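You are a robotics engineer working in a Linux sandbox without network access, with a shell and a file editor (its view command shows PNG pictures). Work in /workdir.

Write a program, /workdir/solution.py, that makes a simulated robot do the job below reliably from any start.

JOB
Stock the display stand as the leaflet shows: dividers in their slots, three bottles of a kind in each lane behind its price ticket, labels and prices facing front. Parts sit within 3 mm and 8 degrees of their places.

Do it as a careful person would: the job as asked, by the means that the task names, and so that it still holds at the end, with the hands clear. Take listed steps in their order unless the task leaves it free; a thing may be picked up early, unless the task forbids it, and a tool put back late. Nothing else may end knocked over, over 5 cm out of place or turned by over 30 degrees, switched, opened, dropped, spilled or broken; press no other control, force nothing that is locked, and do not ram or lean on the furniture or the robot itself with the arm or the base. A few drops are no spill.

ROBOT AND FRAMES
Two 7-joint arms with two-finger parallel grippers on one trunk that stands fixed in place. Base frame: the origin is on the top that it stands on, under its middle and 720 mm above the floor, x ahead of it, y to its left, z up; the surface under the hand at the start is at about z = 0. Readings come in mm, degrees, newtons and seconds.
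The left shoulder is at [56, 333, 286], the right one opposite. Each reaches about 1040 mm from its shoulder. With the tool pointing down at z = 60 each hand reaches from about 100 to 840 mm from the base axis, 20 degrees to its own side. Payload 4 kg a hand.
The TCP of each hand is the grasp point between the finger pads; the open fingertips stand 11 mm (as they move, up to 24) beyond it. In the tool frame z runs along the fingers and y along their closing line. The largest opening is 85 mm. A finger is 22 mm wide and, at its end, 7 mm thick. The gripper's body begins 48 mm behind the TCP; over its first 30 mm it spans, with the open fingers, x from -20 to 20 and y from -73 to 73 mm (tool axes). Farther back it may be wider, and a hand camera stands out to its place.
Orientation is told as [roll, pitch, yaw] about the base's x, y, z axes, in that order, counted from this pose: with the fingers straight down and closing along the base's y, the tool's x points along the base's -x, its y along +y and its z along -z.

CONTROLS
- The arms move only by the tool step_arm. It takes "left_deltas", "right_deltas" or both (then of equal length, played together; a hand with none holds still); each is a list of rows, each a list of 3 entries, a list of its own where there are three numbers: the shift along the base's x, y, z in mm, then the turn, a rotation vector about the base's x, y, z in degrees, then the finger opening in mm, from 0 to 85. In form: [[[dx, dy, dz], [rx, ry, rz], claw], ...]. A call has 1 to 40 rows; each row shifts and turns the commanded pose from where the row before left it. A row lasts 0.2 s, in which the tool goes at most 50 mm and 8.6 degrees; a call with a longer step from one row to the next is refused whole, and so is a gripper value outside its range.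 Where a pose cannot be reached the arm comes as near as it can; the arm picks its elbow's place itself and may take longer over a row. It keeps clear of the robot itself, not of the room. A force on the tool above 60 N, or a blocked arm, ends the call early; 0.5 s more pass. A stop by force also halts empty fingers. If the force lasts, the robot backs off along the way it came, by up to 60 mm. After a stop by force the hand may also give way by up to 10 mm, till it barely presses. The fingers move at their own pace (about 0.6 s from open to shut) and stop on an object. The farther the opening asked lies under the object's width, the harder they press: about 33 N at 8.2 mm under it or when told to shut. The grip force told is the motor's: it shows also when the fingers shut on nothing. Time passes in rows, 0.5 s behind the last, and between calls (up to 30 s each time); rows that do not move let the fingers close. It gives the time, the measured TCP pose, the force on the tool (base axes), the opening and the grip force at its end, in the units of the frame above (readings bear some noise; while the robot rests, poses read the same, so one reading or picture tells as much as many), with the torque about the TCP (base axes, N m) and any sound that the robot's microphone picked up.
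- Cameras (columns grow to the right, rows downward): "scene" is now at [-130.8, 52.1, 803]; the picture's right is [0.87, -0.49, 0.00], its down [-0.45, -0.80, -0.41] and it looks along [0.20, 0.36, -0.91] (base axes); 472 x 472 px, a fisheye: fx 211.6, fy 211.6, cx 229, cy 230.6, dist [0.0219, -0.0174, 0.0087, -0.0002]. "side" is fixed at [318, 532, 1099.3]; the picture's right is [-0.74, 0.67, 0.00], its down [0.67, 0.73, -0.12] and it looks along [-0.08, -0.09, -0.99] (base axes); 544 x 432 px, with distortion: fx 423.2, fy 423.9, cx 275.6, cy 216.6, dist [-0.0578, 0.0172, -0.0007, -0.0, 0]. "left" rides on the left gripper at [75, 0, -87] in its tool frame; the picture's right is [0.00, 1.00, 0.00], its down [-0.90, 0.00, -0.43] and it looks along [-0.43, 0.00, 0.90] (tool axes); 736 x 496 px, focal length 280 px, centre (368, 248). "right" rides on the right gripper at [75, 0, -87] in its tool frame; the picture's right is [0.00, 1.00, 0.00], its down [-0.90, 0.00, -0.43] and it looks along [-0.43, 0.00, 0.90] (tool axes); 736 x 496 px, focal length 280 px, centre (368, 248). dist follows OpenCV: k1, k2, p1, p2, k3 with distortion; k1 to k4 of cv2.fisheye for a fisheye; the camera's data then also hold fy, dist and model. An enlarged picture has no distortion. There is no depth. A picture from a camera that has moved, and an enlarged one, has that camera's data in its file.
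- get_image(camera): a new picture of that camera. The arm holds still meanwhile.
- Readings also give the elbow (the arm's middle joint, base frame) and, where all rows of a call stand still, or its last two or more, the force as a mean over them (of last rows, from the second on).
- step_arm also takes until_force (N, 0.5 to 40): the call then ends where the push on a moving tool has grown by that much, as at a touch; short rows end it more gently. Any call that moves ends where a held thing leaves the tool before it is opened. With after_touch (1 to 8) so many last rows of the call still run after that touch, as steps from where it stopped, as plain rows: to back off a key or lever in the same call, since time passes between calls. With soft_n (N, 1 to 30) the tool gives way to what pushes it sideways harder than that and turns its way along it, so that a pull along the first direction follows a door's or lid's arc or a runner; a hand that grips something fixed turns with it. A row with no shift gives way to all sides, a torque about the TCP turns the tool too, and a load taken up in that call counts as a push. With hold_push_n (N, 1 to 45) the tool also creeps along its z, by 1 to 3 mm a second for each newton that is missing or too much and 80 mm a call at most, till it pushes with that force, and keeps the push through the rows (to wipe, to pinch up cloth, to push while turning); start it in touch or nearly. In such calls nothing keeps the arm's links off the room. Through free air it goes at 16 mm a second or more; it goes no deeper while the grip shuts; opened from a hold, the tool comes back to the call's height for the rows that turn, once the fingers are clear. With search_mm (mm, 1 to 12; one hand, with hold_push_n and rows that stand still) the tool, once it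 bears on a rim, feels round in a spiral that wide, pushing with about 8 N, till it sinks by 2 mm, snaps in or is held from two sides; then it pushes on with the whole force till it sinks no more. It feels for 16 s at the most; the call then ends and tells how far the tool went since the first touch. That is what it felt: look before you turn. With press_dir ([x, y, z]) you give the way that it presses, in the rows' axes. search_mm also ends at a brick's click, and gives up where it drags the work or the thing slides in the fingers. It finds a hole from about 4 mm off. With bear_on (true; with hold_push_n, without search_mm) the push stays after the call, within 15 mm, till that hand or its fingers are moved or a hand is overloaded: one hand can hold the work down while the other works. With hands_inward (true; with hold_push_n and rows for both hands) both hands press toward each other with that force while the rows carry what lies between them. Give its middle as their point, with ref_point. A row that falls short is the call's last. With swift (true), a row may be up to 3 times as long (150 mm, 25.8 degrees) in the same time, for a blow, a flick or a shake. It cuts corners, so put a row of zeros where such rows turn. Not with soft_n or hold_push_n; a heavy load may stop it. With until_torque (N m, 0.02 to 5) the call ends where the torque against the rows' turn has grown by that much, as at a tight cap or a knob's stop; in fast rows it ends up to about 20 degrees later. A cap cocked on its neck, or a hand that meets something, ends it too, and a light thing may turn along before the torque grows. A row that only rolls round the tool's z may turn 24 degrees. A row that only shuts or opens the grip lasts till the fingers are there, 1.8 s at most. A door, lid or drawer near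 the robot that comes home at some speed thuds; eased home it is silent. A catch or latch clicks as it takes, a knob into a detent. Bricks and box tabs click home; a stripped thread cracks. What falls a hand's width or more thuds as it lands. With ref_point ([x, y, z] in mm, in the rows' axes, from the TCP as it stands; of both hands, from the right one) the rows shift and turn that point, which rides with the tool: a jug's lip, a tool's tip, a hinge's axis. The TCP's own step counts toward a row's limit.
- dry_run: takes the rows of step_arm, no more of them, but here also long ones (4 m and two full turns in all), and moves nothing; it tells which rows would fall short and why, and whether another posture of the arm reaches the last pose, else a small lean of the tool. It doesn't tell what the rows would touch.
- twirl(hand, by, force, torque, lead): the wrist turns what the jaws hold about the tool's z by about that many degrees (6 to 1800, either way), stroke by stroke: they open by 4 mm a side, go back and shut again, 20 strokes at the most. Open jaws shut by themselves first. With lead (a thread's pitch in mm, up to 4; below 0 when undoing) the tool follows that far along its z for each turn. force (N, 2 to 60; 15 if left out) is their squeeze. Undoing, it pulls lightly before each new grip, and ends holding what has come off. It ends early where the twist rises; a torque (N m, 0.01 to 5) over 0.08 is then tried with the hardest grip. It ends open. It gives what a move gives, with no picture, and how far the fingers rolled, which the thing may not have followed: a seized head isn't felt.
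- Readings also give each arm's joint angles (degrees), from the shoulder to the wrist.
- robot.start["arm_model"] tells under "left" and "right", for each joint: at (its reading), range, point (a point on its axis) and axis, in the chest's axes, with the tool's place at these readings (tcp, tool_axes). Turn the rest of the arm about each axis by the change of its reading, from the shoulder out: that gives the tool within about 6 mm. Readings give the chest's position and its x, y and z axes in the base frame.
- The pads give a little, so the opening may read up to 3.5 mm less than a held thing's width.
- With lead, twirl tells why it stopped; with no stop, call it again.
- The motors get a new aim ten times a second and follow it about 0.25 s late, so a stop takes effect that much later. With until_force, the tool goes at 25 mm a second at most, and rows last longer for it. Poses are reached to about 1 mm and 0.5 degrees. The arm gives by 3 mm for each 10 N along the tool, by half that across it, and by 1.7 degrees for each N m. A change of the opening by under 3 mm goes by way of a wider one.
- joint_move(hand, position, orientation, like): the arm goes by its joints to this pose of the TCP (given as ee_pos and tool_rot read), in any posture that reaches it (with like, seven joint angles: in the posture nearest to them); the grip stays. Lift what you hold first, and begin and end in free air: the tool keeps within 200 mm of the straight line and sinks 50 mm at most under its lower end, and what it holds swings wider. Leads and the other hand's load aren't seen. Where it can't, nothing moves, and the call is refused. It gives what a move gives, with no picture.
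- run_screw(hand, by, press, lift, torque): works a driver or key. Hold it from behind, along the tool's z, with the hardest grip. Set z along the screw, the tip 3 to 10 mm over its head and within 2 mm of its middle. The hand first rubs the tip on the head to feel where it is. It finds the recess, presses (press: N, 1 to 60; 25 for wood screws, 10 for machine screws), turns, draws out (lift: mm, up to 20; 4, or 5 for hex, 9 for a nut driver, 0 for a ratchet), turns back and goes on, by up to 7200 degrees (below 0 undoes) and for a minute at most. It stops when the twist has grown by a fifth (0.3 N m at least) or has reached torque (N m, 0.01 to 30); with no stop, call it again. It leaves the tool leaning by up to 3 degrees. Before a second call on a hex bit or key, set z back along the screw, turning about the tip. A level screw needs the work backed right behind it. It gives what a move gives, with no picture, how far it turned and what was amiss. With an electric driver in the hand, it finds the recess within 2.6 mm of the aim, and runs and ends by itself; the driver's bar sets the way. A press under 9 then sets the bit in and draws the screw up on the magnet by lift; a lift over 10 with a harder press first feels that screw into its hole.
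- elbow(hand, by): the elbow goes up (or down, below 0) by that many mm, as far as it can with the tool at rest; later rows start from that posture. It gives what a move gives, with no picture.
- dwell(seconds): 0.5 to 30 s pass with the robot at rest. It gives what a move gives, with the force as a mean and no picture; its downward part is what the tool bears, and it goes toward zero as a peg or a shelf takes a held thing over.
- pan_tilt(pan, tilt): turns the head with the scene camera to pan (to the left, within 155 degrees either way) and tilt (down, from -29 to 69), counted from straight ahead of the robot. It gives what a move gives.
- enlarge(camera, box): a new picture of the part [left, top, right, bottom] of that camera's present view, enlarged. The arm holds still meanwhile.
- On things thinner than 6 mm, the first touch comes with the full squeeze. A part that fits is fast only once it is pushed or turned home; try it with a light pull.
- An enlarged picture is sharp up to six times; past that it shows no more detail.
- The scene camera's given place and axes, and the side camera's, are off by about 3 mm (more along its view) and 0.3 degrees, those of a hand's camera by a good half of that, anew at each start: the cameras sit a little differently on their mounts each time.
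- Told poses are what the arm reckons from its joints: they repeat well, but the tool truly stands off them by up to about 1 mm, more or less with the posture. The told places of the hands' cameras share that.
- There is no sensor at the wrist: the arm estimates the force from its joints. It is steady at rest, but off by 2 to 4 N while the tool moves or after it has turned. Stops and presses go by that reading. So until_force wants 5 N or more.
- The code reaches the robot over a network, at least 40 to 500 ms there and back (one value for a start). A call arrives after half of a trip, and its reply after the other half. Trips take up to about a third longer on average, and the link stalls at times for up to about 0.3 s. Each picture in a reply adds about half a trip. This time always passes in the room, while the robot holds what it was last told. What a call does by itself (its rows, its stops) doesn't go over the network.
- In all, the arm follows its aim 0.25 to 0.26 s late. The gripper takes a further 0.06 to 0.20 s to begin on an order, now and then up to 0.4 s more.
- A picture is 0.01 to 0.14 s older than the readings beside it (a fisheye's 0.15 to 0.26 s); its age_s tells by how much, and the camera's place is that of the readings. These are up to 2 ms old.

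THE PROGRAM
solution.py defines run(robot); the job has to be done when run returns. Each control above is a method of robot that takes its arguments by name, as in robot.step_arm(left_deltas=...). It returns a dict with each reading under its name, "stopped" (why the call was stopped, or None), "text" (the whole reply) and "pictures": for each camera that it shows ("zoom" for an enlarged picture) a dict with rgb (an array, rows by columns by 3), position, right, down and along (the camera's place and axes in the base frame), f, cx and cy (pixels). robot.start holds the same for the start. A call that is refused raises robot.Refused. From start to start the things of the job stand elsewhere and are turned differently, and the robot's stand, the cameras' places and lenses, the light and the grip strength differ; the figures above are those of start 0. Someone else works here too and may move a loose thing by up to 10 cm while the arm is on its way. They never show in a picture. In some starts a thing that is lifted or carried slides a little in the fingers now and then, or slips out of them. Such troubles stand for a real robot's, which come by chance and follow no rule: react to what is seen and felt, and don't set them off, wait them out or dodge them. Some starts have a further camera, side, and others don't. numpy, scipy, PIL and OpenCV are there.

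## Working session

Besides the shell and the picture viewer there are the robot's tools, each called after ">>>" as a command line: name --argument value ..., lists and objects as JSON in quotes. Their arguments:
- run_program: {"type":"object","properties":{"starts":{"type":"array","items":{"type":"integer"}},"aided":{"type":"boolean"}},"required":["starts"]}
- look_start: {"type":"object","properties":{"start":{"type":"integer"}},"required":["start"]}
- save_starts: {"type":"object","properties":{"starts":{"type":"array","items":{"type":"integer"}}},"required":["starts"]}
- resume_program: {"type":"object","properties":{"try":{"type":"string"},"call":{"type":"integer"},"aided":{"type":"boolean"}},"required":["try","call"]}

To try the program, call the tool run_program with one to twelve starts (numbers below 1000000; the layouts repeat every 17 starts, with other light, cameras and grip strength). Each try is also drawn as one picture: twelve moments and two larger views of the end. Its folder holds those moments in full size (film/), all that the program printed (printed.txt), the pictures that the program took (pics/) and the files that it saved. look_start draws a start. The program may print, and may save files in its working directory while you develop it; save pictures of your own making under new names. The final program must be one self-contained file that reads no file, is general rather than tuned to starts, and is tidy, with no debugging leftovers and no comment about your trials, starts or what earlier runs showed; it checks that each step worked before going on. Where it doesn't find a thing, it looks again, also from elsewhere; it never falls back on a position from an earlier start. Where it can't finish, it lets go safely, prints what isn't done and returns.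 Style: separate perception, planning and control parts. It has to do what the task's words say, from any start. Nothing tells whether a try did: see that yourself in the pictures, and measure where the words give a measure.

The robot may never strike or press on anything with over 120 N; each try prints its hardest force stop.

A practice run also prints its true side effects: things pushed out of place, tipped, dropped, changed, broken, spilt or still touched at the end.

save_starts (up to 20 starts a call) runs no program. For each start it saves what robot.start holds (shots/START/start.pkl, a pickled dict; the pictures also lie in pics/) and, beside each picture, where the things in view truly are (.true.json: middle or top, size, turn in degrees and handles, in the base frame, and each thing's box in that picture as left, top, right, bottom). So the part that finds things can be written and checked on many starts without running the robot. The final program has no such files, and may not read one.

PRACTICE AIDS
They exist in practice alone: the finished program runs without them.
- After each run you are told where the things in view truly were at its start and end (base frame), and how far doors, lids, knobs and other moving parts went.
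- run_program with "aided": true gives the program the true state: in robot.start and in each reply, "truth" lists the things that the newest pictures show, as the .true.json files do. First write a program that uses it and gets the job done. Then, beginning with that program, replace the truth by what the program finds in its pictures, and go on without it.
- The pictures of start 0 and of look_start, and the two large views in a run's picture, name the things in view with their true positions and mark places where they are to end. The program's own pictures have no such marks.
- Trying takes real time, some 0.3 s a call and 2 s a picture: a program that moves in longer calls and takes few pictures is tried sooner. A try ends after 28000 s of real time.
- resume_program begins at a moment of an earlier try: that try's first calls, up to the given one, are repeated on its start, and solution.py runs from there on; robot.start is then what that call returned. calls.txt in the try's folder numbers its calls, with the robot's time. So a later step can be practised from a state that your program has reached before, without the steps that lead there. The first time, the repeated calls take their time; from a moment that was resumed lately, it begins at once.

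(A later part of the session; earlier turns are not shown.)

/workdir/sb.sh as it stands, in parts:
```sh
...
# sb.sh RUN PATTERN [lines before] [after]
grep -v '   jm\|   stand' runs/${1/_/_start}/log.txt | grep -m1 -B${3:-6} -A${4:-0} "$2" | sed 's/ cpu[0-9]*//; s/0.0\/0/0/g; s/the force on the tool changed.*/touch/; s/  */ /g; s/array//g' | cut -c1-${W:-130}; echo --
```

>>> run_program --starts '[340,341,343,345,347,349,351,353]' --aided true

```text
start 340: the program crashed; ended at 737 s after 370 calls; force stops 0; side effects: none; picture: runs/038_start340/film.png
truly, at the start (base frame, mm): display stand middle [293.0, 356.0, 37.0], turned -91.0 degrees; lane divider middle [367.0, 188.0, 30.0], turned -89.0 degrees; lane divider middle [368.0, 152.0, 30.0], turned -89.0 degrees; lane divider middle [369.0, 116.0, 30.0], turned -89.0 degrees; lane divider middle [369.0, 80.0, 30.0], turned -89.0 degrees; price ticket middle [169.0, 0.0, 29.0], turned -73.0 degrees; price ticket middle [118.0, 169.0, 29.0], turned -73.0 degrees; price ticket middle [143.0, 84.0, 29.0], turned -73.0 degrees; sealed lutein bottle middle [232.0, 544.0, 51.0], turned -58.0 degrees; sealed iron bottle middle [109.0, 597.0, 57.0], turned -163.0 degrees; sealed fish oil bottle middle [213.0, 628.0, 47.0], turned -79.0 degrees; sealed fish oil bottle middle [334.0, 527.0, 47.0], turned -126.0 degrees; sealed lutein bottle middle [331.0, 627.0, 51.0], turned -29.0 degrees; sealed iron bottle middle [320.0, 713.0, 57.0], turned -82.0 degrees; sealed iron bottle middle [442.0, 531.0, 57.0], turned -27.0 degrees; sealed fish oil bottle middle [414.0, 635.0, 47.0], turned -176.0 degrees
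truly, at the end (base frame, mm): display stand middle [292.0, 358.0, 37.0], turned -90.0 degrees; lane divider middle [415.0, 224.0, 7.0], turned 92.0 degrees; lane divider middle [297.0, 324.0, 36.0], turned -90.0 degrees; lane divider middle [297.0, 392.0, 36.0], turned -90.0 degrees; lane divider middle [297.0, 460.0, 36.0], turned -90.0 degrees; price ticket middle [169.0, 0.0, 29.0], turned -73.0 degrees; price ticket middle [118.0, 169.0, 29.0], turned -73.0 degrees; price ticket middle [143.0, 84.0, 29.0], turned -73.0 degrees; sealed lutein bottle middle [232.0, 544.0, 51.0], turned -58.0 degrees; sealed iron bottle middle [109.0, 597.0, 57.0], turned -163.0 degrees; sealed fish oil bottle middle [213.0, 628.0, 47.0], turned -79.0 degrees; sealed fish oil bottle middle [334.0, 527.0, 47.0], turned -126.0 degrees; sealed lutein bottle middle [331.0, 627.0, 51.0], turned -29.0 degrees; sealed iron bottle middle [320.0, 713.0, 57.0], turned -82.0 degrees; sealed iron bottle middle [442.0, 531.0, 57.0], turned -27.0 degrees; sealed fish oil bottle middle [414.0, 635.0, 47.0], turned -176.0 degrees
Traceback (most recent call last):
  File "solution.py", line 2763, in run
    try: Job(Spy(robot)).run(); print('END',stamp())
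         ~~~~~~~~~~~~~~~~~~~^^
  File "solution.py", line 2724, in w
    r=f(*a,**k)
  File "solution.py", line 2476, in run
    while not self._try(self.free_hands, self.survey, self.stock):
              ~~~~~~~~~^^^^^^^^^^^^^^^^^^^^^^^^^^^^^^^^^^^^^^^^^^
  File "solution.py", line 2792, in _try
    if SAME[-2:]==[True,True]: raise SystemError('no progress')
                               ^^^^^^^^^^^^^^^^^^^^^^^^^^^^^^^^
SystemError: no progress

start 341: the program ran to its end; ended at 869 s after 437 calls; force stops 0; side effects: none; picture: runs/038_start341/film.png
truly, at the start (base frame, mm): display stand middle [361.0, 45.0, 37.0], turned -91.0 degrees; lane divider middle [390.0, -130.0, 30.0], turned -71.0 degrees; lane divider middle [402.0, -164.0, 30.0], turned -71.0 degrees; lane divider middle [414.0, -198.0, 30.0], turned -71.0 degrees; lane divider middle [426.0, -232.0, 30.0], turned -71.0 degrees; price ticket middle [190.0, -219.0, 29.0], turned -63.0 degrees; price ticket middle [111.0, -62.0, 29.0], turned -63.0 degrees; price ticket middle [151.0, -140.0, 29.0], turned -63.0 degrees; sealed lutein bottle middle [221.0, 279.0, 51.0], turned -33.0 degrees; sealed iron bottle middle [125.0, 204.0, 57.0], turned -162.0 degrees; sealed fish oil bottle middle [200.0, 442.0, 47.0], turned -102.0 degrees; sealed fish oil bottle middle [323.0, 234.0, 47.0], turned -120.0 degrees; sealed lutein bottle middle [317.0, 347.0, 51.0], turned -24.0 degrees; sealed iron bottle middle [326.0, 460.0, 57.0], turned -101.0 degrees; sealed iron bottle middle [422.0, 234.0, 57.0], turned -45.0 degrees; sealed fish oil bottle middle [402.0, 322.0, 47.0], turned -170.0 degrees
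truly, at the end (base frame, mm): display stand middle [361.0, 45.0, 37.0], turned -91.0 degrees; lane divider middle [366.0, 79.0, 36.0], turned -91.0 degrees; lane divider middle [365.0, 11.0, 36.0], turned 89.0 degrees; lane divider middle [363.0, -56.0, 36.0], turned -91.0 degrees; lane divider middle [366.0, 147.0, 36.0], turned -91.0 degrees; price ticket middle [266.0, 115.0, 35.0], turned -91.0 degrees; price ticket middle [265.0, 46.0, 35.0], turned -91.0 degrees; price ticket middle [264.0, -21.0, 35.0], turned -91.0 degrees; sealed lutein bottle middle [221.0, 279.0, 51.0], turned -33.0 degrees; sealed iron bottle middle [125.0, 204.0, 57.0], turned -162.0 degrees; sealed fish oil bottle middle [200.0, 442.0, 47.0], turned -102.0 degrees; sealed fish oil bottle middle [323.0, 234.0, 47.0], turned -120.0 degrees; sealed lutein bottle middle [317.0, 347.0, 51.0], turned -24.0 degrees; sealed iron bottle middle [326.0, 460.0, 57.0], turned -101.0 degrees; sealed iron bottle middle [422.0, 234.0, 57.0], turned -45.0 degrees; sealed fish oil bottle middle [402.0, 322.0, 47.0], turned -170.0 degrees

start 343: the program ran to its end; ended at 646 s after 388 calls; force stops 0; side effects: none; picture: runs/038_start343/film.png
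truly, at the start (base frame, mm): display stand middle [369.0, 348.0, 37.0], turned -89.0 degrees; lane divider middle [370.0, 142.0, 30.0], turned -93.0 degrees; lane divider middle [368.0, 106.0, 30.0], turned -93.0 degrees; lane divider middle [366.0, 70.0, 30.0], turned -93.0 degrees; lane divider middle [364.0, 34.0, 30.0], turned -93.0 degrees; price ticket middle [167.0, 9.0, 29.0], turned -68.0 degrees; price ticket middle [100.0, 172.0, 29.0], turned -68.0 degrees; price ticket middle [134.0, 91.0, 29.0], turned -68.0 degrees; sealed lutein bottle middle [196.0, 552.0, 51.0], turned -60.0 degrees; sealed iron bottle middle [108.0, 550.0, 57.0], turned 169.0 degrees; sealed fish oil bottle middle [211.0, 738.0, 47.0], turned -40.0 degrees; sealed fish oil bottle middle [323.0, 540.0, 47.0], turned -125.0 degrees; sealed lutein bottle middle [286.0, 656.0, 51.0], turned 1.0 degrees; sealed iron bottle middle [332.0, 749.0, 57.0], turned -94.0 degrees; sealed iron bottle middle [419.0, 544.0, 57.0], turned -27.0 degrees; sealed fish oil bottle middle [495.0, 640.0, 47.0], turned 177.0 degrees
truly, at the end (base frame, mm): display stand middle [369.0, 348.0, 37.0], turned -89.0 degrees; lane divider middle [371.0, 450.0, 36.0], turned -89.0 degrees; lane divider middle [375.0, 246.0, 36.0], turned -89.0 degrees; lane divider middle [374.0, 314.0, 36.0], turned -89.0 degrees; lane divider middle [372.0, 382.0, 36.0], turned -89.0 degrees; price ticket middle [272.0, 413.0, 35.0], turned -89.0 degrees; price ticket middle [273.0, 345.0, 35.0], turned -89.0 degrees; price ticket middle [274.0, 278.0, 35.0], turned -89.0 degrees; sealed lutein bottle middle [196.0, 552.0, 51.0], turned -60.0 degrees; sealed iron bottle middle [108.0, 550.0, 57.0], turned 169.0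 degrees; sealed fish oil bottle middle [211.0, 738.0, 47.0], turned -40.0 degrees; sealed fish oil bottle middle [323.0, 540.0, 47.0], turned -125.0 degrees; sealed lutein bottle middle [286.0, 656.0, 51.0], turned 1.0 degrees; sealed iron bottle middle [332.0, 749.0, 57.0], turned -94.0 degrees; sealed iron bottle middle [419.0, 544.0, 57.0], turned -27.0 degrees; sealed fish oil bottle middle [495.0, 640.0, 47.0], turned 177.0 degrees

start 345: the program ran to its end; ended at 792 s after 412 calls; force stops 0; side effects: none; picture: runs/038_start345/film.png
truly, at the start (base frame, mm): display stand middle [291.0, 168.0, 37.0], turned -89.0 degrees; lane divider middle [432.0, -38.0, 30.0], turned -111.0 degrees; lane divider middle [420.0, -72.0, 30.0], turned -111.0 degrees; lane divider middle [407.0, -105.0, 30.0], turned -111.0 degrees; lane divider middle [394.0, -139.0, 30.0], turned -111.0 degrees; price ticket middle [146.0, -200.0, 29.0], turned -115.0 degrees; price ticket middle [222.0, -41.0, 29.0], turned -115.0 degrees; price ticket middle [184.0, -121.0, 29.0], turned -115.0 degrees; sealed lutein bottle middle [237.0, 340.0, 51.0], turned -50.0 degrees; sealed iron bottle middle [237.0, 427.0, 57.0], turned -155.0 degrees; sealed fish oil bottle middle [143.0, 442.0, 47.0], turned -61.0 degrees; sealed fish oil bottle middle [323.0, 340.0, 47.0], turned -125.0 degrees; sealed lutein bottle middle [320.0, 445.0, 51.0], turned -8.0 degrees; sealed iron bottle middle [325.0, 549.0, 57.0], turned -83.0 degrees; sealed iron bottle middle [409.0, 340.0, 57.0], turned -35.0 degrees; sealed fish oil bottle middle [409.0, 427.0, 47.0], turned -170.0 degrees
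truly, at the end (base frame, mm): display stand middle [294.0, 168.0, 37.0], turned -88.0 degrees; lane divider middle [294.0, 269.0, 36.0], turned 92.0 degrees; lane divider middle [297.0, 202.0, 36.0], turned 92.0 degrees; lane divider middle [301.0, 66.0, 36.0], turned 92.0 degrees; lane divider middle [299.0, 134.0, 36.0], turned -88.0 degrees; price ticket middle [195.0, 232.0, 35.0], turned -88.0 degrees; price ticket middle [198.0, 164.0, 35.0], turned -88.0 degrees; price ticket middle [200.0, 96.0, 35.0], turned -88.0 degrees; sealed lutein bottle middle [237.0, 340.0, 51.0], turned -50.0 degrees; sealed iron bottle middle [237.0, 427.0, 57.0], turned -155.0 degrees; sealed fish oil bottle middle [143.0, 442.0, 47.0], turned -61.0 degrees; sealed fish oil bottle middle [323.0, 340.0, 47.0], turned -125.0 degrees; sealed lutein bottle middle [320.0, 445.0, 51.0], turned -8.0 degrees; sealed iron bottle middle [325.0, 549.0, 57.0], turned -83.0 degrees; sealed iron bottle middle [409.0, 340.0, 57.0], turned -35.0 degrees; sealed fish oil bottle middle [409.0, 427.0, 47.0], turned -170.0 degrees

start 347: the program crashed; ended at 806 s after 371 calls; force stops 0; side effects: none; picture: runs/038_start347/film.png
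truly, at the start (base frame, mm): display stand middle [368.0, 358.0, 37.0], turned -95.0 degrees; lane divider middle [403.0, 133.0, 30.0], turned -109.0 degrees; lane divider middle [392.0, 99.0, 30.0], turned -109.0 degrees; lane divider middle [380.0, 65.0, 30.0], turned -109.0 degrees; lane divider middle [368.0, 31.0, 30.0], turned -109.0 degrees; price ticket middle [150.0, 56.0, 29.0], turned -71.0 degrees; price ticket middle [94.0, 223.0, 29.0], turned -71.0 degrees; price ticket middle [122.0, 139.0, 29.0], turned -71.0 degrees; sealed lutein bottle middle [132.0, 494.0, 51.0], turned -42.0 degrees; sealed iron bottle middle [117.0, 600.0, 57.0], turned 179.0 degrees; sealed fish oil bottle middle [233.0, 707.0, 47.0], turned -67.0 degrees; sealed fish oil bottle middle [323.0, 540.0, 47.0], turned -125.0 degrees; sealed lutein bottle middle [317.0, 620.0, 51.0], turned 0.0 degrees; sealed iron bottle middle [325.0, 714.0, 57.0], turned -79.0 degrees; sealed iron bottle middle [428.0, 541.0, 57.0], turned -40.0 degrees; sealed fish oil bottle middle [429.0, 634.0, 47.0], turned -172.0 degrees
truly, at the end (base frame, mm): display stand middle [368.0, 358.0, 37.0], turned -95.0 degrees; lane divider middle [364.0, 256.0, 36.0], turned -95.0 degrees; lane divider middle [370.0, 324.0, 36.0], turned -95.0 degrees; lane divider middle [376.0, 391.0, 36.0], turned -95.0 degrees; lane divider middle [381.0, 459.0, 36.0], turned 85.0 degrees; price ticket middle [320.0, 369.0, 15.0], turned -9.0 degrees; price ticket middle [94.0, 223.0, 29.0], turned -71.0 degrees; price ticket middle [122.0, 139.0, 29.0], turned -71.0 degrees; sealed lutein bottle middle [132.0, 494.0, 51.0], turned -42.0 degrees; sealed iron bottle middle [117.0, 600.0, 57.0], turned 179.0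 degrees; sealed fish oil bottle middle [233.0, 707.0, 47.0], turned -67.0 degrees; sealed fish oil bottle middle [323.0, 540.0, 47.0], turned -125.0 degrees; sealed lutein bottle middle [317.0, 620.0, 51.0], turned 0.0 degrees; sealed iron bottle middle [325.0, 714.0, 57.0], turned -79.0 degrees; sealed iron bottle middle [428.0, 541.0, 57.0], turned -40.0 degrees; sealed fish oil bottle middle [429.0, 634.0, 47.0], turned -172.0 degrees
Traceback (most recent call last):
  File "solution.py", line 2763, in run
    try: Job(Spy(robot)).run(); print('END',stamp())
         ~~~~~~~~~~~~~~~~~~~^^
  File "solution.py", line 2724, in w
    r=f(*a,**k)
  File "solution.py", line 2476, in run
    while not self._try(self.free_hands, self.survey, self.stock):
              ~~~~~~~~~^^^^^^^^^^^^^^^^^^^^^^^^^^^^^^^^^^^^^^^^^^
  File "solution.py", line 2792, in _try
    if SAME[-2:]==[True,True]: raise SystemError('no progress')
                               ^^^^^^^^^^^^^^^^^^^^^^^^^^^^^^^^
SystemError: no progress

start 349: the program ran to its end; ended at 668 s after 402 calls; force stops 0; side effects: none; picture: runs/038_start349/film.png
truly, at the start (base frame, mm): display stand middle [306.0, 13.0, 37.0], turned -90.0 degrees; lane divider middle [399.0, -209.0, 30.0], turned -118.0 degrees; lane divider middle [382.0, -241.0, 30.0], turned -118.0 degrees; lane divider middle [365.0, -273.0, 30.0], turned -118.0 degrees; lane divider middle [348.0, -305.0, 30.0], turned -118.0 degrees; price ticket middle [205.0, -345.0, 29.0], turned -85.0 degrees; price ticket middle [190.0, -170.0, 29.0], turned -85.0 degrees; price ticket middle [197.0, -258.0, 29.0], turned -85.0 degrees; sealed lutein bottle middle [109.0, 145.0, 51.0], turned -77.0 degrees; sealed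 iron bottle middle [174.0, 277.0, 57.0], turned -158.0 degrees; sealed fish oil bottle middle [172.0, 392.0, 47.0], turned -76.0 degrees; sealed fish oil bottle middle [273.0, 190.0, 47.0], turned -125.0 degrees; sealed lutein bottle middle [271.0, 285.0, 51.0], turned -8.0 degrees; sealed iron bottle middle [271.0, 361.0, 57.0], turned 93.0 degrees; sealed iron bottle middle [359.0, 190.0, 57.0], turned -35.0 degrees; sealed fish oil bottle middle [359.0, 277.0, 47.0], turned -170.0 degrees
truly, at the end (base frame, mm): display stand middle [306.0, 13.0, 37.0], turned -90.0 degrees; lane divider middle [311.0, 47.0, 36.0], turned -90.0 degrees; lane divider middle [310.0, 115.0, 36.0], turned 90.0 degrees; lane divider middle [311.0, -89.0, 36.0], turned 90.0 degrees; lane divider middle [310.0, -21.0, 36.0], turned 90.0 degrees; price ticket middle [210.0, 80.0, 35.0], turned -90.0 degrees; price ticket middle [211.0, 12.0, 35.0], turned -90.0 degrees; price ticket middle [211.0, -56.0, 35.0], turned -90.0 degrees; sealed lutein bottle middle [109.0, 145.0, 51.0], turned -77.0 degrees; sealed iron bottle middle [174.0, 277.0, 57.0], turned -158.0 degrees; sealed fish oil bottle middle [172.0, 392.0, 47.0], turned -76.0 degrees; sealed fish oil bottle middle [273.0, 190.0, 47.0], turned -125.0 degrees; sealed lutein bottle middle [271.0, 285.0, 51.0], turned -8.0 degrees; sealed iron bottle middle [271.0, 361.0, 57.0], turned 93.0 degrees; sealed iron bottle middle [359.0, 190.0, 57.0], turned -35.0 degrees; sealed fish oil bottle middle [359.0, 277.0, 47.0], turned -170.0 degrees

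start 351: the program crashed; ended at 1269 s after 643 calls; force stops 0; side effects: none; picture: runs/038_start351/film.png
truly, at the start (base frame, mm): display stand middle [285.0, 363.0, 37.0], turned -91.0 degrees; lane divider middle [393.0, 145.0, 30.0], turned -92.0 degrees; lane divider middle [392.0, 109.0, 30.0], turned -92.0 degrees; lane divider middle [391.0, 73.0, 30.0], turned -92.0 degrees; lane divider middle [390.0, 37.0, 30.0], turned -92.0 degrees; price ticket middle [208.0, 39.0, 29.0], turned -58.0 degrees; price ticket middle [114.0, 187.0, 29.0], turned -58.0 degrees; price ticket middle [161.0, 113.0, 29.0], turned -58.0 degrees; sealed lutein bottle middle [227.0, 557.0, 51.0], turned -29.0 degrees; sealed iron bottle middle [130.0, 608.0, 57.0], turned -18.0 degrees; sealed fish oil bottle middle [222.0, 646.0, 47.0], turned -46.0 degrees; sealed fish oil bottle middle [329.0, 537.0, 47.0], turned -130.0 degrees; sealed lutein bottle middle [369.0, 630.0, 51.0], turned -20.0 degrees; sealed iron bottle middle [326.0, 708.0, 57.0], turned -92.0 degrees; sealed iron bottle middle [438.0, 508.0, 57.0], turned -19.0 degrees; sealed fish oil bottle middle [466.0, 628.0, 47.0], turned 176.0 degrees
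truly, at the end (base frame, mm): display stand middle [285.0, 363.0, 37.0], turned -91.0 degrees; lane divider middle [289.0, 261.0, 36.0], turned 89.0 degrees; lane divider middle [291.0, 464.0, 36.0], turned -90.0 degrees; lane divider middle [290.0, 397.0, 36.0], turned -91.0 degrees; lane divider middle [289.0, 329.0, 36.0], turned -91.0 degrees; price ticket middle [190.0, 432.0, 35.0], turned -91.0 degrees; price ticket middle [190.0, 364.0, 35.0], turned 89.0 degrees; price ticket middle [189.0, 296.0, 35.0], turned -91.0 degrees; sealed lutein bottle middle [227.0, 557.0, 51.0], turned -29.0 degrees; sealed iron bottle middle [130.0, 608.0, 57.0], turned -18.0 degrees; sealed fish oil bottle middle [222.0, 646.0, 47.0], turned -46.0 degrees; sealed fish oil bottle middle [329.0, 537.0, 47.0], turned -130.0 degrees; sealed lutein bottle middle [369.0, 630.0, 51.0], turned -20.0 degrees; sealed iron bottle middle [326.0, 708.0, 57.0], turned -92.0 degrees; sealed iron bottle middle [438.0, 508.0, 57.0], turned -19.0 degrees; sealed fish oil bottle middle [466.0, 628.0, 47.0], turned 176.0 degrees
Traceback (most recent call last):
  File "solution.py", line 2763, in run
    try: Job(Spy(robot)).run(); print('END',stamp())
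         ~~~~~~~~~~~~~~~~~~~^^
  File "solution.py", line 2724, in w
    r=f(*a,**k)
  File "solution.py", line 2476, in run
    while not self._try(self.free_hands, self.survey, self.stock):
              ~~~~~~~~~^^^^^^^^^^^^^^^^^^^^^^^^^^^^^^^^^^^^^^^^^^
  File "solution.py", line 2792, in _try
    if SAME[-2:]==[True,True]: raise SystemError('no progress')
                               ^^^^^^^^^^^^^^^^^^^^^^^^^^^^^^^^
SystemError: no progress

start 353: the program ran to its end; ended at 672 s after 358 calls; force stops 0; side effects: none; picture: runs/038_start353/film.png
truly, at the start (base frame, mm): display stand middle [276.0, 167.0, 37.0], turned -5.0 degrees; lane divider middle [361.0, -23.0, 30.0], turned -82.0 degrees; lane divider middle [366.0, -59.0, 30.0], turned -82.0 degrees; lane divider middle [371.0, -94.0, 30.0], turned -82.0 degrees; lane divider middle [376.0, -130.0, 30.0], turned -82.0 degrees; price ticket middle [187.0, -193.0, 29.0], turned -62.0 degrees; price ticket middle [103.0, -38.0, 29.0], turned -62.0 degrees; price ticket middle [145.0, -115.0, 29.0], turned -62.0 degrees; sealed lutein bottle middle [247.0, 334.0, 51.0], turned -49.0 degrees; sealed iron bottle middle [230.0, 431.0, 57.0], turned -161.0 degrees; sealed fish oil bottle middle [135.0, 410.0, 47.0], turned -101.0 degrees; sealed fish oil bottle middle [337.0, 346.0, 47.0], turned -106.0 degrees; sealed lutein bottle middle [328.0, 439.0, 51.0], turned 1.0 degrees; sealed iron bottle middle [329.0, 542.0, 57.0], turned -84.0 degrees; sealed iron bottle middle [424.0, 341.0, 57.0], turned -37.0 degrees; sealed fish oil bottle middle [422.0, 430.0, 47.0], turned -175.0 degrees
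truly, at the end (base frame, mm): display stand middle [276.0, 167.0, 37.0], turned -5.0 degrees; lane divider middle [175.0, 180.0, 36.0], turned -5.0 degrees; lane divider middle [243.0, 175.0, 36.0], turned -5.0 degrees; lane divider middle [310.0, 169.0, 36.0], turned -4.0 degrees; lane divider middle [378.0, 163.0, 36.0], turned -5.0 degrees; price ticket middle [201.0, 77.0, 35.0], turned -5.0 degrees; price ticket middle [267.0, 72.0, 35.0], turned -5.0 degrees; price ticket middle [336.0, 67.0, 35.0], turned -5.0 degrees; sealed lutein bottle middle [247.0, 334.0, 51.0], turned -49.0 degrees; sealed iron bottle middle [230.0, 431.0, 57.0], turned -161.0 degrees; sealed fish oil bottle middle [135.0, 410.0, 47.0], turned -101.0 degrees; sealed fish oil bottle middle [337.0, 346.0, 47.0], turned -106.0 degrees; sealed lutein bottle middle [328.0, 439.0, 51.0], turned 1.0 degrees; sealed iron bottle middle [329.0, 542.0, 57.0], turned -84.0 degrees; sealed iron bottle middle [424.0, 341.0, 57.0], turned -37.0 degrees; sealed fish oil bottle middle [422.0, 430.0, 47.0], turned -175.0 degrees
```

```bash
cd /workdir && for r in runs/038_*; do echo "## $r"; grep -E "^(FORCED|Setback|      |Not |The stand|END|   rest|   DRAG|   can_take.*regrasp)" $r/log.txt | grep -v "\^\^\|~~" | sed 's/ cpu[0-9]*//; s/sealed //; s/array//g; s/  */ /g' | cut -c1-120; done
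```

```text
## runs/038_start340
Setback: FORCED drop of divider 0.67 at [323. 420. 137.] stand [-65. 28.]
 divider [317. 381. 47.] terr [ 0.7 0.2 -0.5] yaw 0 tilt 88/90 
 TRUE lane divider [316.0, 381.0, 48.0] tilt 90
 can_take True right divider [317. 381. 47.] g169 w44/54 lean90 regrasp twist 8.5
 can_take True left divider [316. 381. 49.] g156 w44/54 lean90 regrasp twist 4.4
 can_take True left divider [316. 380. 47.] g156 w44/54 lean90 regrasp twist 34.1
 can_take True right divider [361. 97. 247.] g136 w4/14 lean90 regrasp twist 31.3
 can_take True left divider [403. -36. 296.] g57 w4/14 lean10 regrasp twist 61.8
Setback: FORCED drop of divider 0.45 at [403. 256. 207.] stand [ 99. 110.]
 divider [417. 223. 15.] terr [ 0.2 -0.6 2.3] yaw 0 tilt 57/120 
 TRUE lane divider [417.0, 224.0, 13.0] tilt 120 
 TRUE lane divider [367.0, 150.0, 30.0] tilt 8
Setback: no divider is in reach
 divider [420. 222. 2.] terr [ 2.8 -0.3 -7. ] yaw -1 tilt 90/110 
 TRUE lane divider [417.0, 222.0, 9.0] tilt 110
 can_take True right divider [420. 222. 2.] g160 w44/54 lean90 regrasp twist 24.8
 can_take True right divider [419. 221. 2.] g160 w44/54 lean90 regrasp twist 14.2
Setback: the right hand did not get hold of the divider
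Setback: the right arm cannot rise
## runs/038_start341
Setback: FORCED drop of divider 0.24 at [401. -90. 135.] stand [134. 41.]
 divider [359. -67. 19.] terr [-0.6 0.6 -0.1] yaw 0 tilt 82/99 
 TRUE lane divider [392.0, -131.0, 30.0] tilt 8 
 TRUE lane divider [360.0, -68.0, 19.0] tilt 99
 can_take True right divider [359. -67. 19.] g183 w44/54 lean90 regrasp twist 8.5
 can_take True right divider [359. -68. 19.] g183 w44/54 lean90 regrasp twist 3.8
 can_take True left divider [360. -73. 325.] g85 w4/14 lean0 regrasp twist 25.9
Setback: FORCED drop of iron ticket 0.68 at [248. 40. 129.] stand [ 8. -113.]
 iron ticket [233. -5. 1.] terr [-0.5 0.8 0.1] yaw 0 tilt 90/90 
 TRUE lane divider [366.0, 147.0, 36.0] tilt 180 
 TRUE price ticket [233.0, -6.0, 1.0] tilt 90
 can_take True left iron ticket [233. -5. 1.] g56 w60/70 lean110 regrasp twist 4.3
 can_take True left iron ticket [233. -3. 1.] g59 w60/70 lean110 regrasp twist 29.8
 can_take True right iron ticket [365. -81. 311.] g6 w2/14 lean0 regrasp twist 14.8
Not done: iron bottle, lutein bottle, fish oil bottle, iron bottle, lutein bottle, fish oil bottle, iron bottle, lutein 
END [437 869s]
## runs/038_start343
FORCED flip of lutein ticket
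 lutein ticket [101. 172. 29.] terr [ 1. -0.3 -0.1] yaw -178 tilt 180/0
 can_take True right lutein ticket [101. 172. 29.] g42 w2/14 lean180 regrasp twist 1.3
 can_take True right lutein ticket [102. 172. 28.] g39 w2/14 lean180 regrasp twist 52.2
 can_take True left lutein ticket [355. 67. 300.] g29 w2/14 lean60 regrasp twist 14.6
 can_take True right lutein ticket [374. 87. 336.] g9 w2/14 lean30 regrasp twist 30.5
 can_take True left lutein ticket [273. 346. 35.] g38 w2/14 lean150 regrasp twist 3.1
 can_take True left lutein ticket [273. 345. 35.] g38 w2/14 lean150 regrasp twist 0.8
 can_take True right lutein ticket [ 435. -115. 303.] g9 w2/14 lean30 regrasp twist 6.1
Not done: iron bottle, lutein bottle, fish oil bottle, iron bottle, lutein bottle, fish oil bottle, iron bottle, lutein 
END [388 646s]
## runs/038_start345
FORCED flip of fish oil ticket
 fish oil ticket [ 183. -123. 29.] terr [-0.6 -1.5 -0.2] yaw 180 tilt 180/0
Setback: the divider slipped out of the right hand
 divider [ 391. -110. 34.] terr [-1. 2.3 11.7] yaw 18 tilt 82/90 
 TRUE lane divider [392.0, -112.0, 22.0] tilt 90 
 TRUE lane divider [392.0, -143.0, 30.0] tilt 8
Setback: no divider is in reach
 divider [ 391. -114. 16.] terr [-1.2 -1.8 -6. ] yaw 15 tilt 90/90 
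 TRUE lane divider [392.0, -112.0, 22.0] tilt 90 
 TRUE lane divider [392.0, -143.0, 30.0] tilt 8
 can_take True left divider [ 391. -114. 16.] g145 w44/54 lean90 regrasp twist 2.9
 can_take True left divider [ 390. -115. 24.] g145 w44/54 lean90 regrasp twist 17.3
 can_take True right divider [368. -99. 292.] g94 w4/14 lean0 regrasp twist 24.8
Not done: iron bottle, lutein bottle, fish oil bottle, iron bottle, lutein bottle, fish oil bottle, iron bottle, lutein 
END [411 792s]
## runs/038_start347
Setback: FORCED drop of iron ticket 0.38 at [286. 183. 128.] stand [181. -67.]
 iron ticket [289. 133. 1.] terr [-0.7 -0.9 0.1] yaw -0 tilt 90/90 
 TRUE price ticket [290.0, 134.0, 1.0] tilt 90
 can_take True right iron ticket [289. 133. 1.] g56 w60/70 lean110 regrasp twist 14.0
 can_take True right iron ticket [292. 133. 1.] g56 w60/70 lean110 regrasp twist 29.8
 can_take True left iron ticket [363. 77. 333.] g5 w2/14 lean10 regrasp twist 13.5
Setback: FORCED drop of iron ticket 0.81 at [296. 409. 151.] stand [-45. -76.]
 iron ticket [320. 368. 15.] terr [-0. -1.3 0.1] yaw -0 tilt 90/90 
 TRUE price ticket [320.0, 369.0, 15.0] tilt 90
Setback: no iron ticket is in reach
 iron ticket [319. 369. 15.] terr [-0.6 0. 0.1] yaw 0 tilt 90/90 
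 TRUE price ticket [320.0, 369.0, 15.0] tilt 90
Setback: no iron ticket is in reach
## runs/038_start349
FORCED flip of iron ticket
 iron ticket [ 205. -344. 29.] terr [-0.3 0.5 -0.2] yaw -180 tilt 180/0
 can_take True left iron ticket [ 205. -344. 29.] g42 w2/14 lean180 regrasp twist 23.1
 can_take True left iron ticket [ 206. -346. 28.] g42 w2/14 lean180 regrasp twist 18.2
 can_take True right iron ticket [392. -48. 257.] g34 w2/14 lean120 regrasp twist 29.6
 can_take True left iron ticket [432. -81. 296.] g18 w2/14 lean10 regrasp twist 40.7
 can_take True left iron ticket [211. 81. 35.] g41 w2/14 lean150 regrasp twist 2.0
 can_take True left iron ticket [211. 81. 34.] g41 w2/14 lean150 regrasp twist 26.2
 can_take True right iron ticket [317. -15. 304.] g3 w2/14 lean30 regrasp twist 16.4
Not done: iron bottle, lutein bottle, fish oil bottle, iron bottle, lutein bottle, fish oil bottle, iron bottle, lutein 
END [402 668s]
## runs/038_start351
Setback: FORCED drop of divider 0.60 at [329. 213. 134.] stand [149. 46.]
Setback: FORCED drop of lutein ticket 0.45 at [200. 256. 130.] stand [107. -87.]
 lutein ticket [210. 164. 1.] terr [-1.6 0. 0.1] yaw 0 tilt 90/90 
 TRUE price ticket [212.0, 164.0, 1.0] tilt 90
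 can_take True right lutein ticket [210. 164. 1.] g56 w60/70 lean110 regrasp twist 4.2
 can_take True right lutein ticket [213. 164. 1.] g59 w60/70 lean110 regrasp twist 8.6
Setback: the lutein ticket slipped out of the right hand
 lutein ticket [351. -27. 1.] terr [2.6 0. 0.1] yaw -180 tilt 90/90 
 TRUE price ticket [348.0, -27.0, 1.0] tilt 90
 can_take True left lutein ticket [351. -27. 1.] g54 w60/70 lean110 regrasp twist 2.7
 can_take True left lutein ticket [349. -26. 1.] g54 w60/70 lean110 regrasp twist 13.6
 can_take True right lutein ticket [435. -73. 314.] g7 w2/14 lean10 regrasp twist 11.4
 can_take False right lutein ticket [191. 363. 35.] g40 w2/14 lean150 regrasp twist 2.0
 can_take False right lutein ticket [191. 363. 35.] g40 w2/14 lean150 regrasp twist 2.0
 can_take False right lutein ticket [191. 363. 35.] g40 w2/14 lean150 regrasp twist 2.0
 can_take True left lutein ticket [191. 363. 35.] g38 w2/14 lean150 regrasp twist 4.8
 can_take False right lutein ticket [189. 364. 33.] g40 w2/14 lean150 regrasp twist 2.1
 can_take False right lutein ticket [189. 364. 33.] g40 w2/14 lean150 regrasp twist 2.1
 can_take False right lutein ticket [189. 364. 33.] g40 w2/14 lean150 regrasp twist 2.1
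 can_take True right lutein ticket [189. 364. 33.] g39 w2/14 lean180 regrasp twist 2.1
Setback: no lutein ticket is in reach
 lutein ticket [206. 369. 66.] terr [16.5 5.4 31. ] yaw 2 tilt 54/180 
 TRUE price ticket [190.0, 364.0, 35.0] tilt 180
 can_take True left lutein ticket [206. 369. 66.] g6 w2/14 lean0 regrasp twist 2.1
 can_take True left lutein ticket [199. 366. 61.] g21 w2/14 lean20 regrasp twist 16.8
Setback: the left hand did not get hold of the lutein ticket
 lutein ticket [206. 364. 59.] terr [15.6 0.5 23.6] yaw 1 tilt 56/180 
 TRUE price ticket [190.0, 364.0, 35.0] tilt 180
 can_take True left lutein ticket [206. 364. 59.] g6 w2/14 lean0 regrasp twist 5.8
Setback: the lutein ticket is not where it was
## runs/038_start353
FORCED flip of lutein ticket
 lutein ticket [103. -37. 29.] terr [0.3 1.1 0.1] yaw -179 tilt 180/0
 can_take True left lutein ticket [103. -37. 29.] g41 w2/14 lean150 regrasp twist 9.1
 can_take True left lutein ticket [103. -36. 27.] g41 w2/14 lean150 regrasp twist 11.1
 can_take True right lutein ticket [424. -99. 326.] g22 w2/14 lean30 regrasp twist 13.8
 can_take True left lutein ticket [268. 74. 36.] g41 w2/14 lean150 regrasp twist 9.4
 can_take True left lutein ticket [271. 68. 41.] g41 w2/14 lean150 regrasp twist 15.8
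 can_take True right lutein ticket [353. -94. 310.] g22 w2/14 lean30 regrasp twist 44.7
Not done: iron bottle, lutein bottle, fish oil bottle, iron bottle, lutein bottle, fish oil bottle, iron bottle, lutein 
END [358 672s]
```

```bash
cd /workdir && grep -v -E "^   (stand|slide)" runs/038_start340/log.txt | tail -42 | head -26 | cut -c1-260; cat calls.py; cat t78.py
```

```text
   release [299 584s cpu118] [-0.64 -0.09 -0.04] [-1.7, 0.6, 1.7]
== [303 588s cpu118] divider 3
Setback: no divider is in reach
   jm 313 left [35.7, 14.8, -5.6, 76.0, 1.4, 89.3, 118.9]
   jm 322 left [-87.7, 14.5, 3.5, 76.2, -1.1, 89.4, -88.9]
survey [338 657s cpu122]
   jm 339 right [47.8, 14.7, -2.6, 75.9, 0.5, 89.5, -0.4]
INSPECT [348 675s cpu124] True 0.0/0 0.0/0 0.0/0 - - - - - - - - - - - - - 
   true 0.7/0 0.9/0 1.1/0 - - - - - - - - - - - - -
   ticket iron ticket 10 clarity 0.0 turned terr [ 1.1  0.3 -0.3] yaw -0 tilt 0/0
   ticket lutein ticket 10 clarity 0.0  terr [-0.4  0.2 -0.6] yaw 0 tilt 0/0
   ticket fish oil ticket 10 clarity 0.0 turned terr [ 2.8  0.1 -0.1] yaw 0 tilt 0/0
surveyed [348 675s cpu162] [] 
      divider [420. 222.   2.] terr [ 2.8 -0.3 -7. ] yaw -1 tilt 90/110 
      TRUE lane divider [417.0, 222.0, 9.0] tilt 110
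== [348 675s cpu162] divider 3
   can_take True right divider [420. 222.   2.] g160 w44/54 lean90 regrasp twist 24.8
   measure True divider 1 [ 2.8 -0.1  1.7] sup 0.70 terr [ 5.7 -0.4 -5.3] yaw -3 tilt 89/110
   measure True divider 2 [-3.5 -0.9 -1.7] sup 0.74 terr [ 2.2 -1.2 -7. ] yaw -1 tilt 90/110
   can_take True right divider [419. 221.   2.] g160 w44/54 lean90 regrasp twist 14.2
   measure True divider 3 [1.  1.3 5.4] sup 0.72 terr [ 3.2  0.1 -1.6] yaw -1 tilt 102/110
   ! 366 ['right hand out of reach, approached as far as the arm can: row 4 (row 4: joint 4 at its end (1 is at the shoulder); short by 9.0 m']
Setback: the right hand did not get hold of the divider
   ! 367 ['right hand out of reach, approached as far as the arm can: row 2 (row 2: joint 4 at its end (1 is at the shoulder); short by 10.0 ']
   ! 368 ['right hand out of reach, approached as far as the arm can: row 1 (row 1: joint 4 at its end (1 is at the shoulder); short by 19.0 ']
   ! 369 ['right hand out of reach, approached as far as the arm can: row 1 (row 1: joint 4 at its end (1 is at the shoulder); short by 20.0 ']
import pickle,sys,numpy as np
np.set_printoptions(suppress=True,precision=1,linewidth=200)
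C=pickle.load(open('runs/%s/calls.pkl'%sys.argv[1],'rb'))
for n in range(int(sys.argv[2]),int(sys.argv[3])+1):
    k,kw,r=C[n-1]
    if k!='step_arm': continue
    s='left' if 'left_deltas' in kw else 'right'; rows=kw[s+'_deltas']
    print(n,'%.1f'%r['time_s'],s,len(rows),np.sum([x[0] for x in rows],0),'claw',rows[-1][2],'->',np.array(r[s+'_ee_pos']),np.array(r[s+'_tool_rot']),'F',np.array(r[s+'_contact_force']),'T',r[s+'_torque'],'w',r[s+'_width'],(r['stopped'] or '')[11:18])
# replay re-surveys of a resumed run: t78.py resumed original k...
import sys; A=sys.argv[1:]; sys.argv=['x']; exec(open('t53.py').read())
_,H=resurveys('runs/'+A[1].replace('_','_start'))
L=lazy('runs/'+A[0].replace('_','_start')); G=[(k,list(g)) for k,g in itertools.groupby(L,key=lambda l:l['tag'])]
out=[(g[:16],G[i+1][1][:6]) for i,(k,g) in enumerate(G) if k=='survey' and len(g)>=16]
resurveys=lambda d:(out,H); sys.argv=['x',':'.join([A[0]]+A[2:])]; exec('for a in'+open('t53.py').read().split('for a in',1)[1])
```

```bash
cd /workdir && grep -v -E "^   (stand|slide|jm)" runs/038_start351/log.txt | sed -n '/lutein ticket \[351/,$p' | cut -c1-200 | head -60
```

```text
      lutein ticket [351. -27.   1.] terr [2.6 0.  0.1] yaw -180 tilt 90/90 
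      TRUE price ticket [348.0, -27.0, 1.0] tilt 90
== [405 749s cpu143] lutein ticket 5
   can_take True left lutein ticket [351. -27.   1.] g54 w60/70 lean110 regrasp twist 2.7
   measure True lutein ticket 1 [-1.   1.4 -0. ] sup 1.00 terr [1.6 1.4 0.1] yaw 180 tilt 90/90
   measure True lutein ticket 2 [-0.8 -0.7  0. ] sup 0.78 terr [0.8 0.7 0.1] yaw 180 tilt 90/90
   can_take True left lutein ticket [349. -26.   1.] g54 w60/70 lean110 regrasp twist 13.6
   measure True lutein ticket 3 [-0.7  0.3 -0. ] sup 0.79 terr [0.1 1.  0.1] yaw 179 tilt 90/90
   handover [422 815s cpu144] left ('g7 w2/14 lean10', array([432., -53., 308.]))
   measure True lutein ticket 1 [ 3.6  1.1 -2.2] sup 0.99 terr [ 3.5  0.7 -1.4] yaw 180 tilt 69/111
   measure True lutein ticket 2 [-0.9 -0.6  1.1] sup 0.88 terr [ 2.6  0.  -1.2] yaw -180 tilt 68/111
   can_take True right lutein ticket [435. -73. 314.] g7 w2/14 lean10 regrasp twist 11.4
   measure True lutein ticket 3 [ 0.1 -0.   0.1] sup 0.83 terr [ 2.7  0.  -1.1] yaw -180 tilt 68/111
   release [454 878s cpu145] [-0.64  0.32 -0.33] [-0.8, -0.7, 0.5]
== [458 883s cpu145] fish oil ticket 6
   can_take True right fish oil ticket [162. 114.  28.] g6 w2/14 lean0 direct twist 37.2
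   measure True fish oil ticket 1 [ 1.5 -0.9 -0. ] sup 0.79 terr [ 1.8 -0.4 -0.6] yaw 0 tilt 0/0
   measure True fish oil ticket 2 [-0.2 -0.1 -0.3] sup 0.80 terr [ 1.5 -0.5 -0.9] yaw 0 tilt 0/0
   release [480 907s cpu145] [-0.21  0.37 -1.13] [0.1, -1.8, 0.9]
   ticket lutein ticket 3 clarity 0.0  terr [ 0.8 -1.1  0.4] yaw -180 tilt 0/180
INSPECT [493 921s cpu147] True 0.0/0 0.0/0 0.0/0 0.0/0 0.0/0 0.0/0 0.0/0 - - - - - - - - - 
   true 1.2/1 0.9/0 1.1/0 2.3/0 0.7/0 1.2/180 1.3/0 - - - - - - - - -
   ticket lutein ticket 1 clarity 0.0 turned terr [ 0.8 -1.1  0.4] yaw 0 tilt 180/180
== [496 925s cpu147] lutein ticket 5
   dry 499 right hand would fall short: row 12, 15, 16 (row 12: the arm would meet the robot's body; short by 4.0 mm and 0.0 degrees; no clear posture reaches the last pose from here; it does with the
   can_take False right lutein ticket [191. 363.  35.] g40 w2/14 lean150 regrasp twist 2.0
   dry 500 right hand would fall short: row 12, 15, 16 (row 12: the arm would meet the robot's body; short by 4.0 mm and 0.0 degrees; no clear posture reaches the last pose from here; it does with the
   can_take False right lutein ticket [191. 363.  35.] g40 w2/14 lean150 regrasp twist 2.0
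   dry 501 right hand would fall short: row 12, 15, 16 (row 12: the arm would meet the robot's body; short by 4.0 mm and 0.0 degrees; no clear posture reaches the last pose from here; it does with the
   can_take False right lutein ticket [191. 363.  35.] g40 w2/14 lean150 regrasp twist 2.0
   can_take True left lutein ticket [191. 363.  35.] g38 w2/14 lean150 regrasp twist 4.8
   measure True lutein ticket 1 [-1.4  0.6 -2.7] sup 0.97 terr [-0.6 -0.5 -2.2] yaw 1 tilt 179/180
   measure True lutein ticket 2 [-0.5  0.8  0.7] sup 0.89 terr [-1.1  0.3 -1.5] yaw 1 tilt 179/180
   dry 514 right hand would fall short: row 15, 16 (row 15: the arm would meet the robot's body; short by 23.0 mm and 0.0 degrees; no clear posture reaches the last pose from here; it does with the to
   can_take False right lutein ticket [189. 364.  33.] g40 w2/14 lean150 regrasp twist 2.1
   dry 515 right hand would fall short: row 15, 16 (row 15: the arm would meet the robot's body; short by 23.0 mm and 0.0 degrees; no clear posture reaches the last pose from here; it does with the to
   can_take False right lutein ticket [189. 364.  33.] g40 w2/14 lean150 regrasp twist 2.1
   dry 516 right hand would fall short: row 15, 16 (row 15: the arm would meet the robot's body; short by 23.0 mm and 0.0 degrees; no clear posture reaches the last pose from here; it does with the to
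   can_take False right lutein ticket [189. 364.  33.] g40 w2/14 lean150 regrasp twist 2.1
   can_take True right lutein ticket [189. 364.  33.] g39 w2/14 lean180 regrasp twist 2.1
   measure True lutein ticket 1 [ 1.3 -0.  -1.5] sup 0.99 terr [ 0.2  0.3 -3. ] yaw 0 tilt 178/180
   measure True lutein ticket 2 [-3.7 -0.7 -6.4] sup 0.82 terr [-3.4 -0.4 -9.4] yaw 1 tilt 178/180
Setback: no lutein ticket is in reach
survey [560 1054s cpu149]
INSPECT [569 1067s cpu150] True 0.0/0 0.0/0 0.0/0 0.0/0 0.0/0 - 0.0/0 - - - - - - - - - 
   true 1.2/1 0.9/0 1.1/0 2.3/0 0.7/0 1.2/180 1.3/0 - - - - - - - - -
   ticket lutein ticket 10 clarity 0.0 turned terr [16.5  5.4 31. ] yaw 2 tilt 54/180
surveyed [569 1067s cpu178] [] 
      lutein ticket [206. 369.  66.] terr [16.5  5.4 31. ] yaw 2 tilt 54/180 
      TRUE price ticket [190.0, 364.0, 35.0] tilt 180
== [569 1067s cpu178] lutein ticket 5
   can_take True left lutein ticket [206. 369.  66.] g6 w2/14 lean0 regrasp twist 2.1
   measure True lutein ticket 1 [-2.8 -3.9 -1.6] sup 0.62 terr [13.7  1.6 29.3] yaw 1 tilt 46/180
   measure True lutein ticket 2 [-4.3  0.9 -3.7] sup 0.53 terr [ 9.3  2.5 25.6] yaw -1 tilt 44/180
   can_take True left lutein ticket [199. 366.  61.] g21 w2/14 lean20 regrasp twist 16.8
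   measure True lutein ticket 3 [-1.7  0.8  0.6] sup 0.47 terr [ 7.7  3.3 26.2] yaw 1 tilt 39/180
Setback: the left hand did not get hold of the lutein ticket
survey [624 1200s cpu179]
INSPECT [633 1214s cpu180] True 0.0/0 0.0/0 0.0/0 0.0/0 0.0/0 - 0.0/0 - - - - - - - - - 
   true 1.2/1 0.9/0 1.1/0 2.3/0 0.7/0 1.2/180 1.3/0 - - - - - - - - -
```

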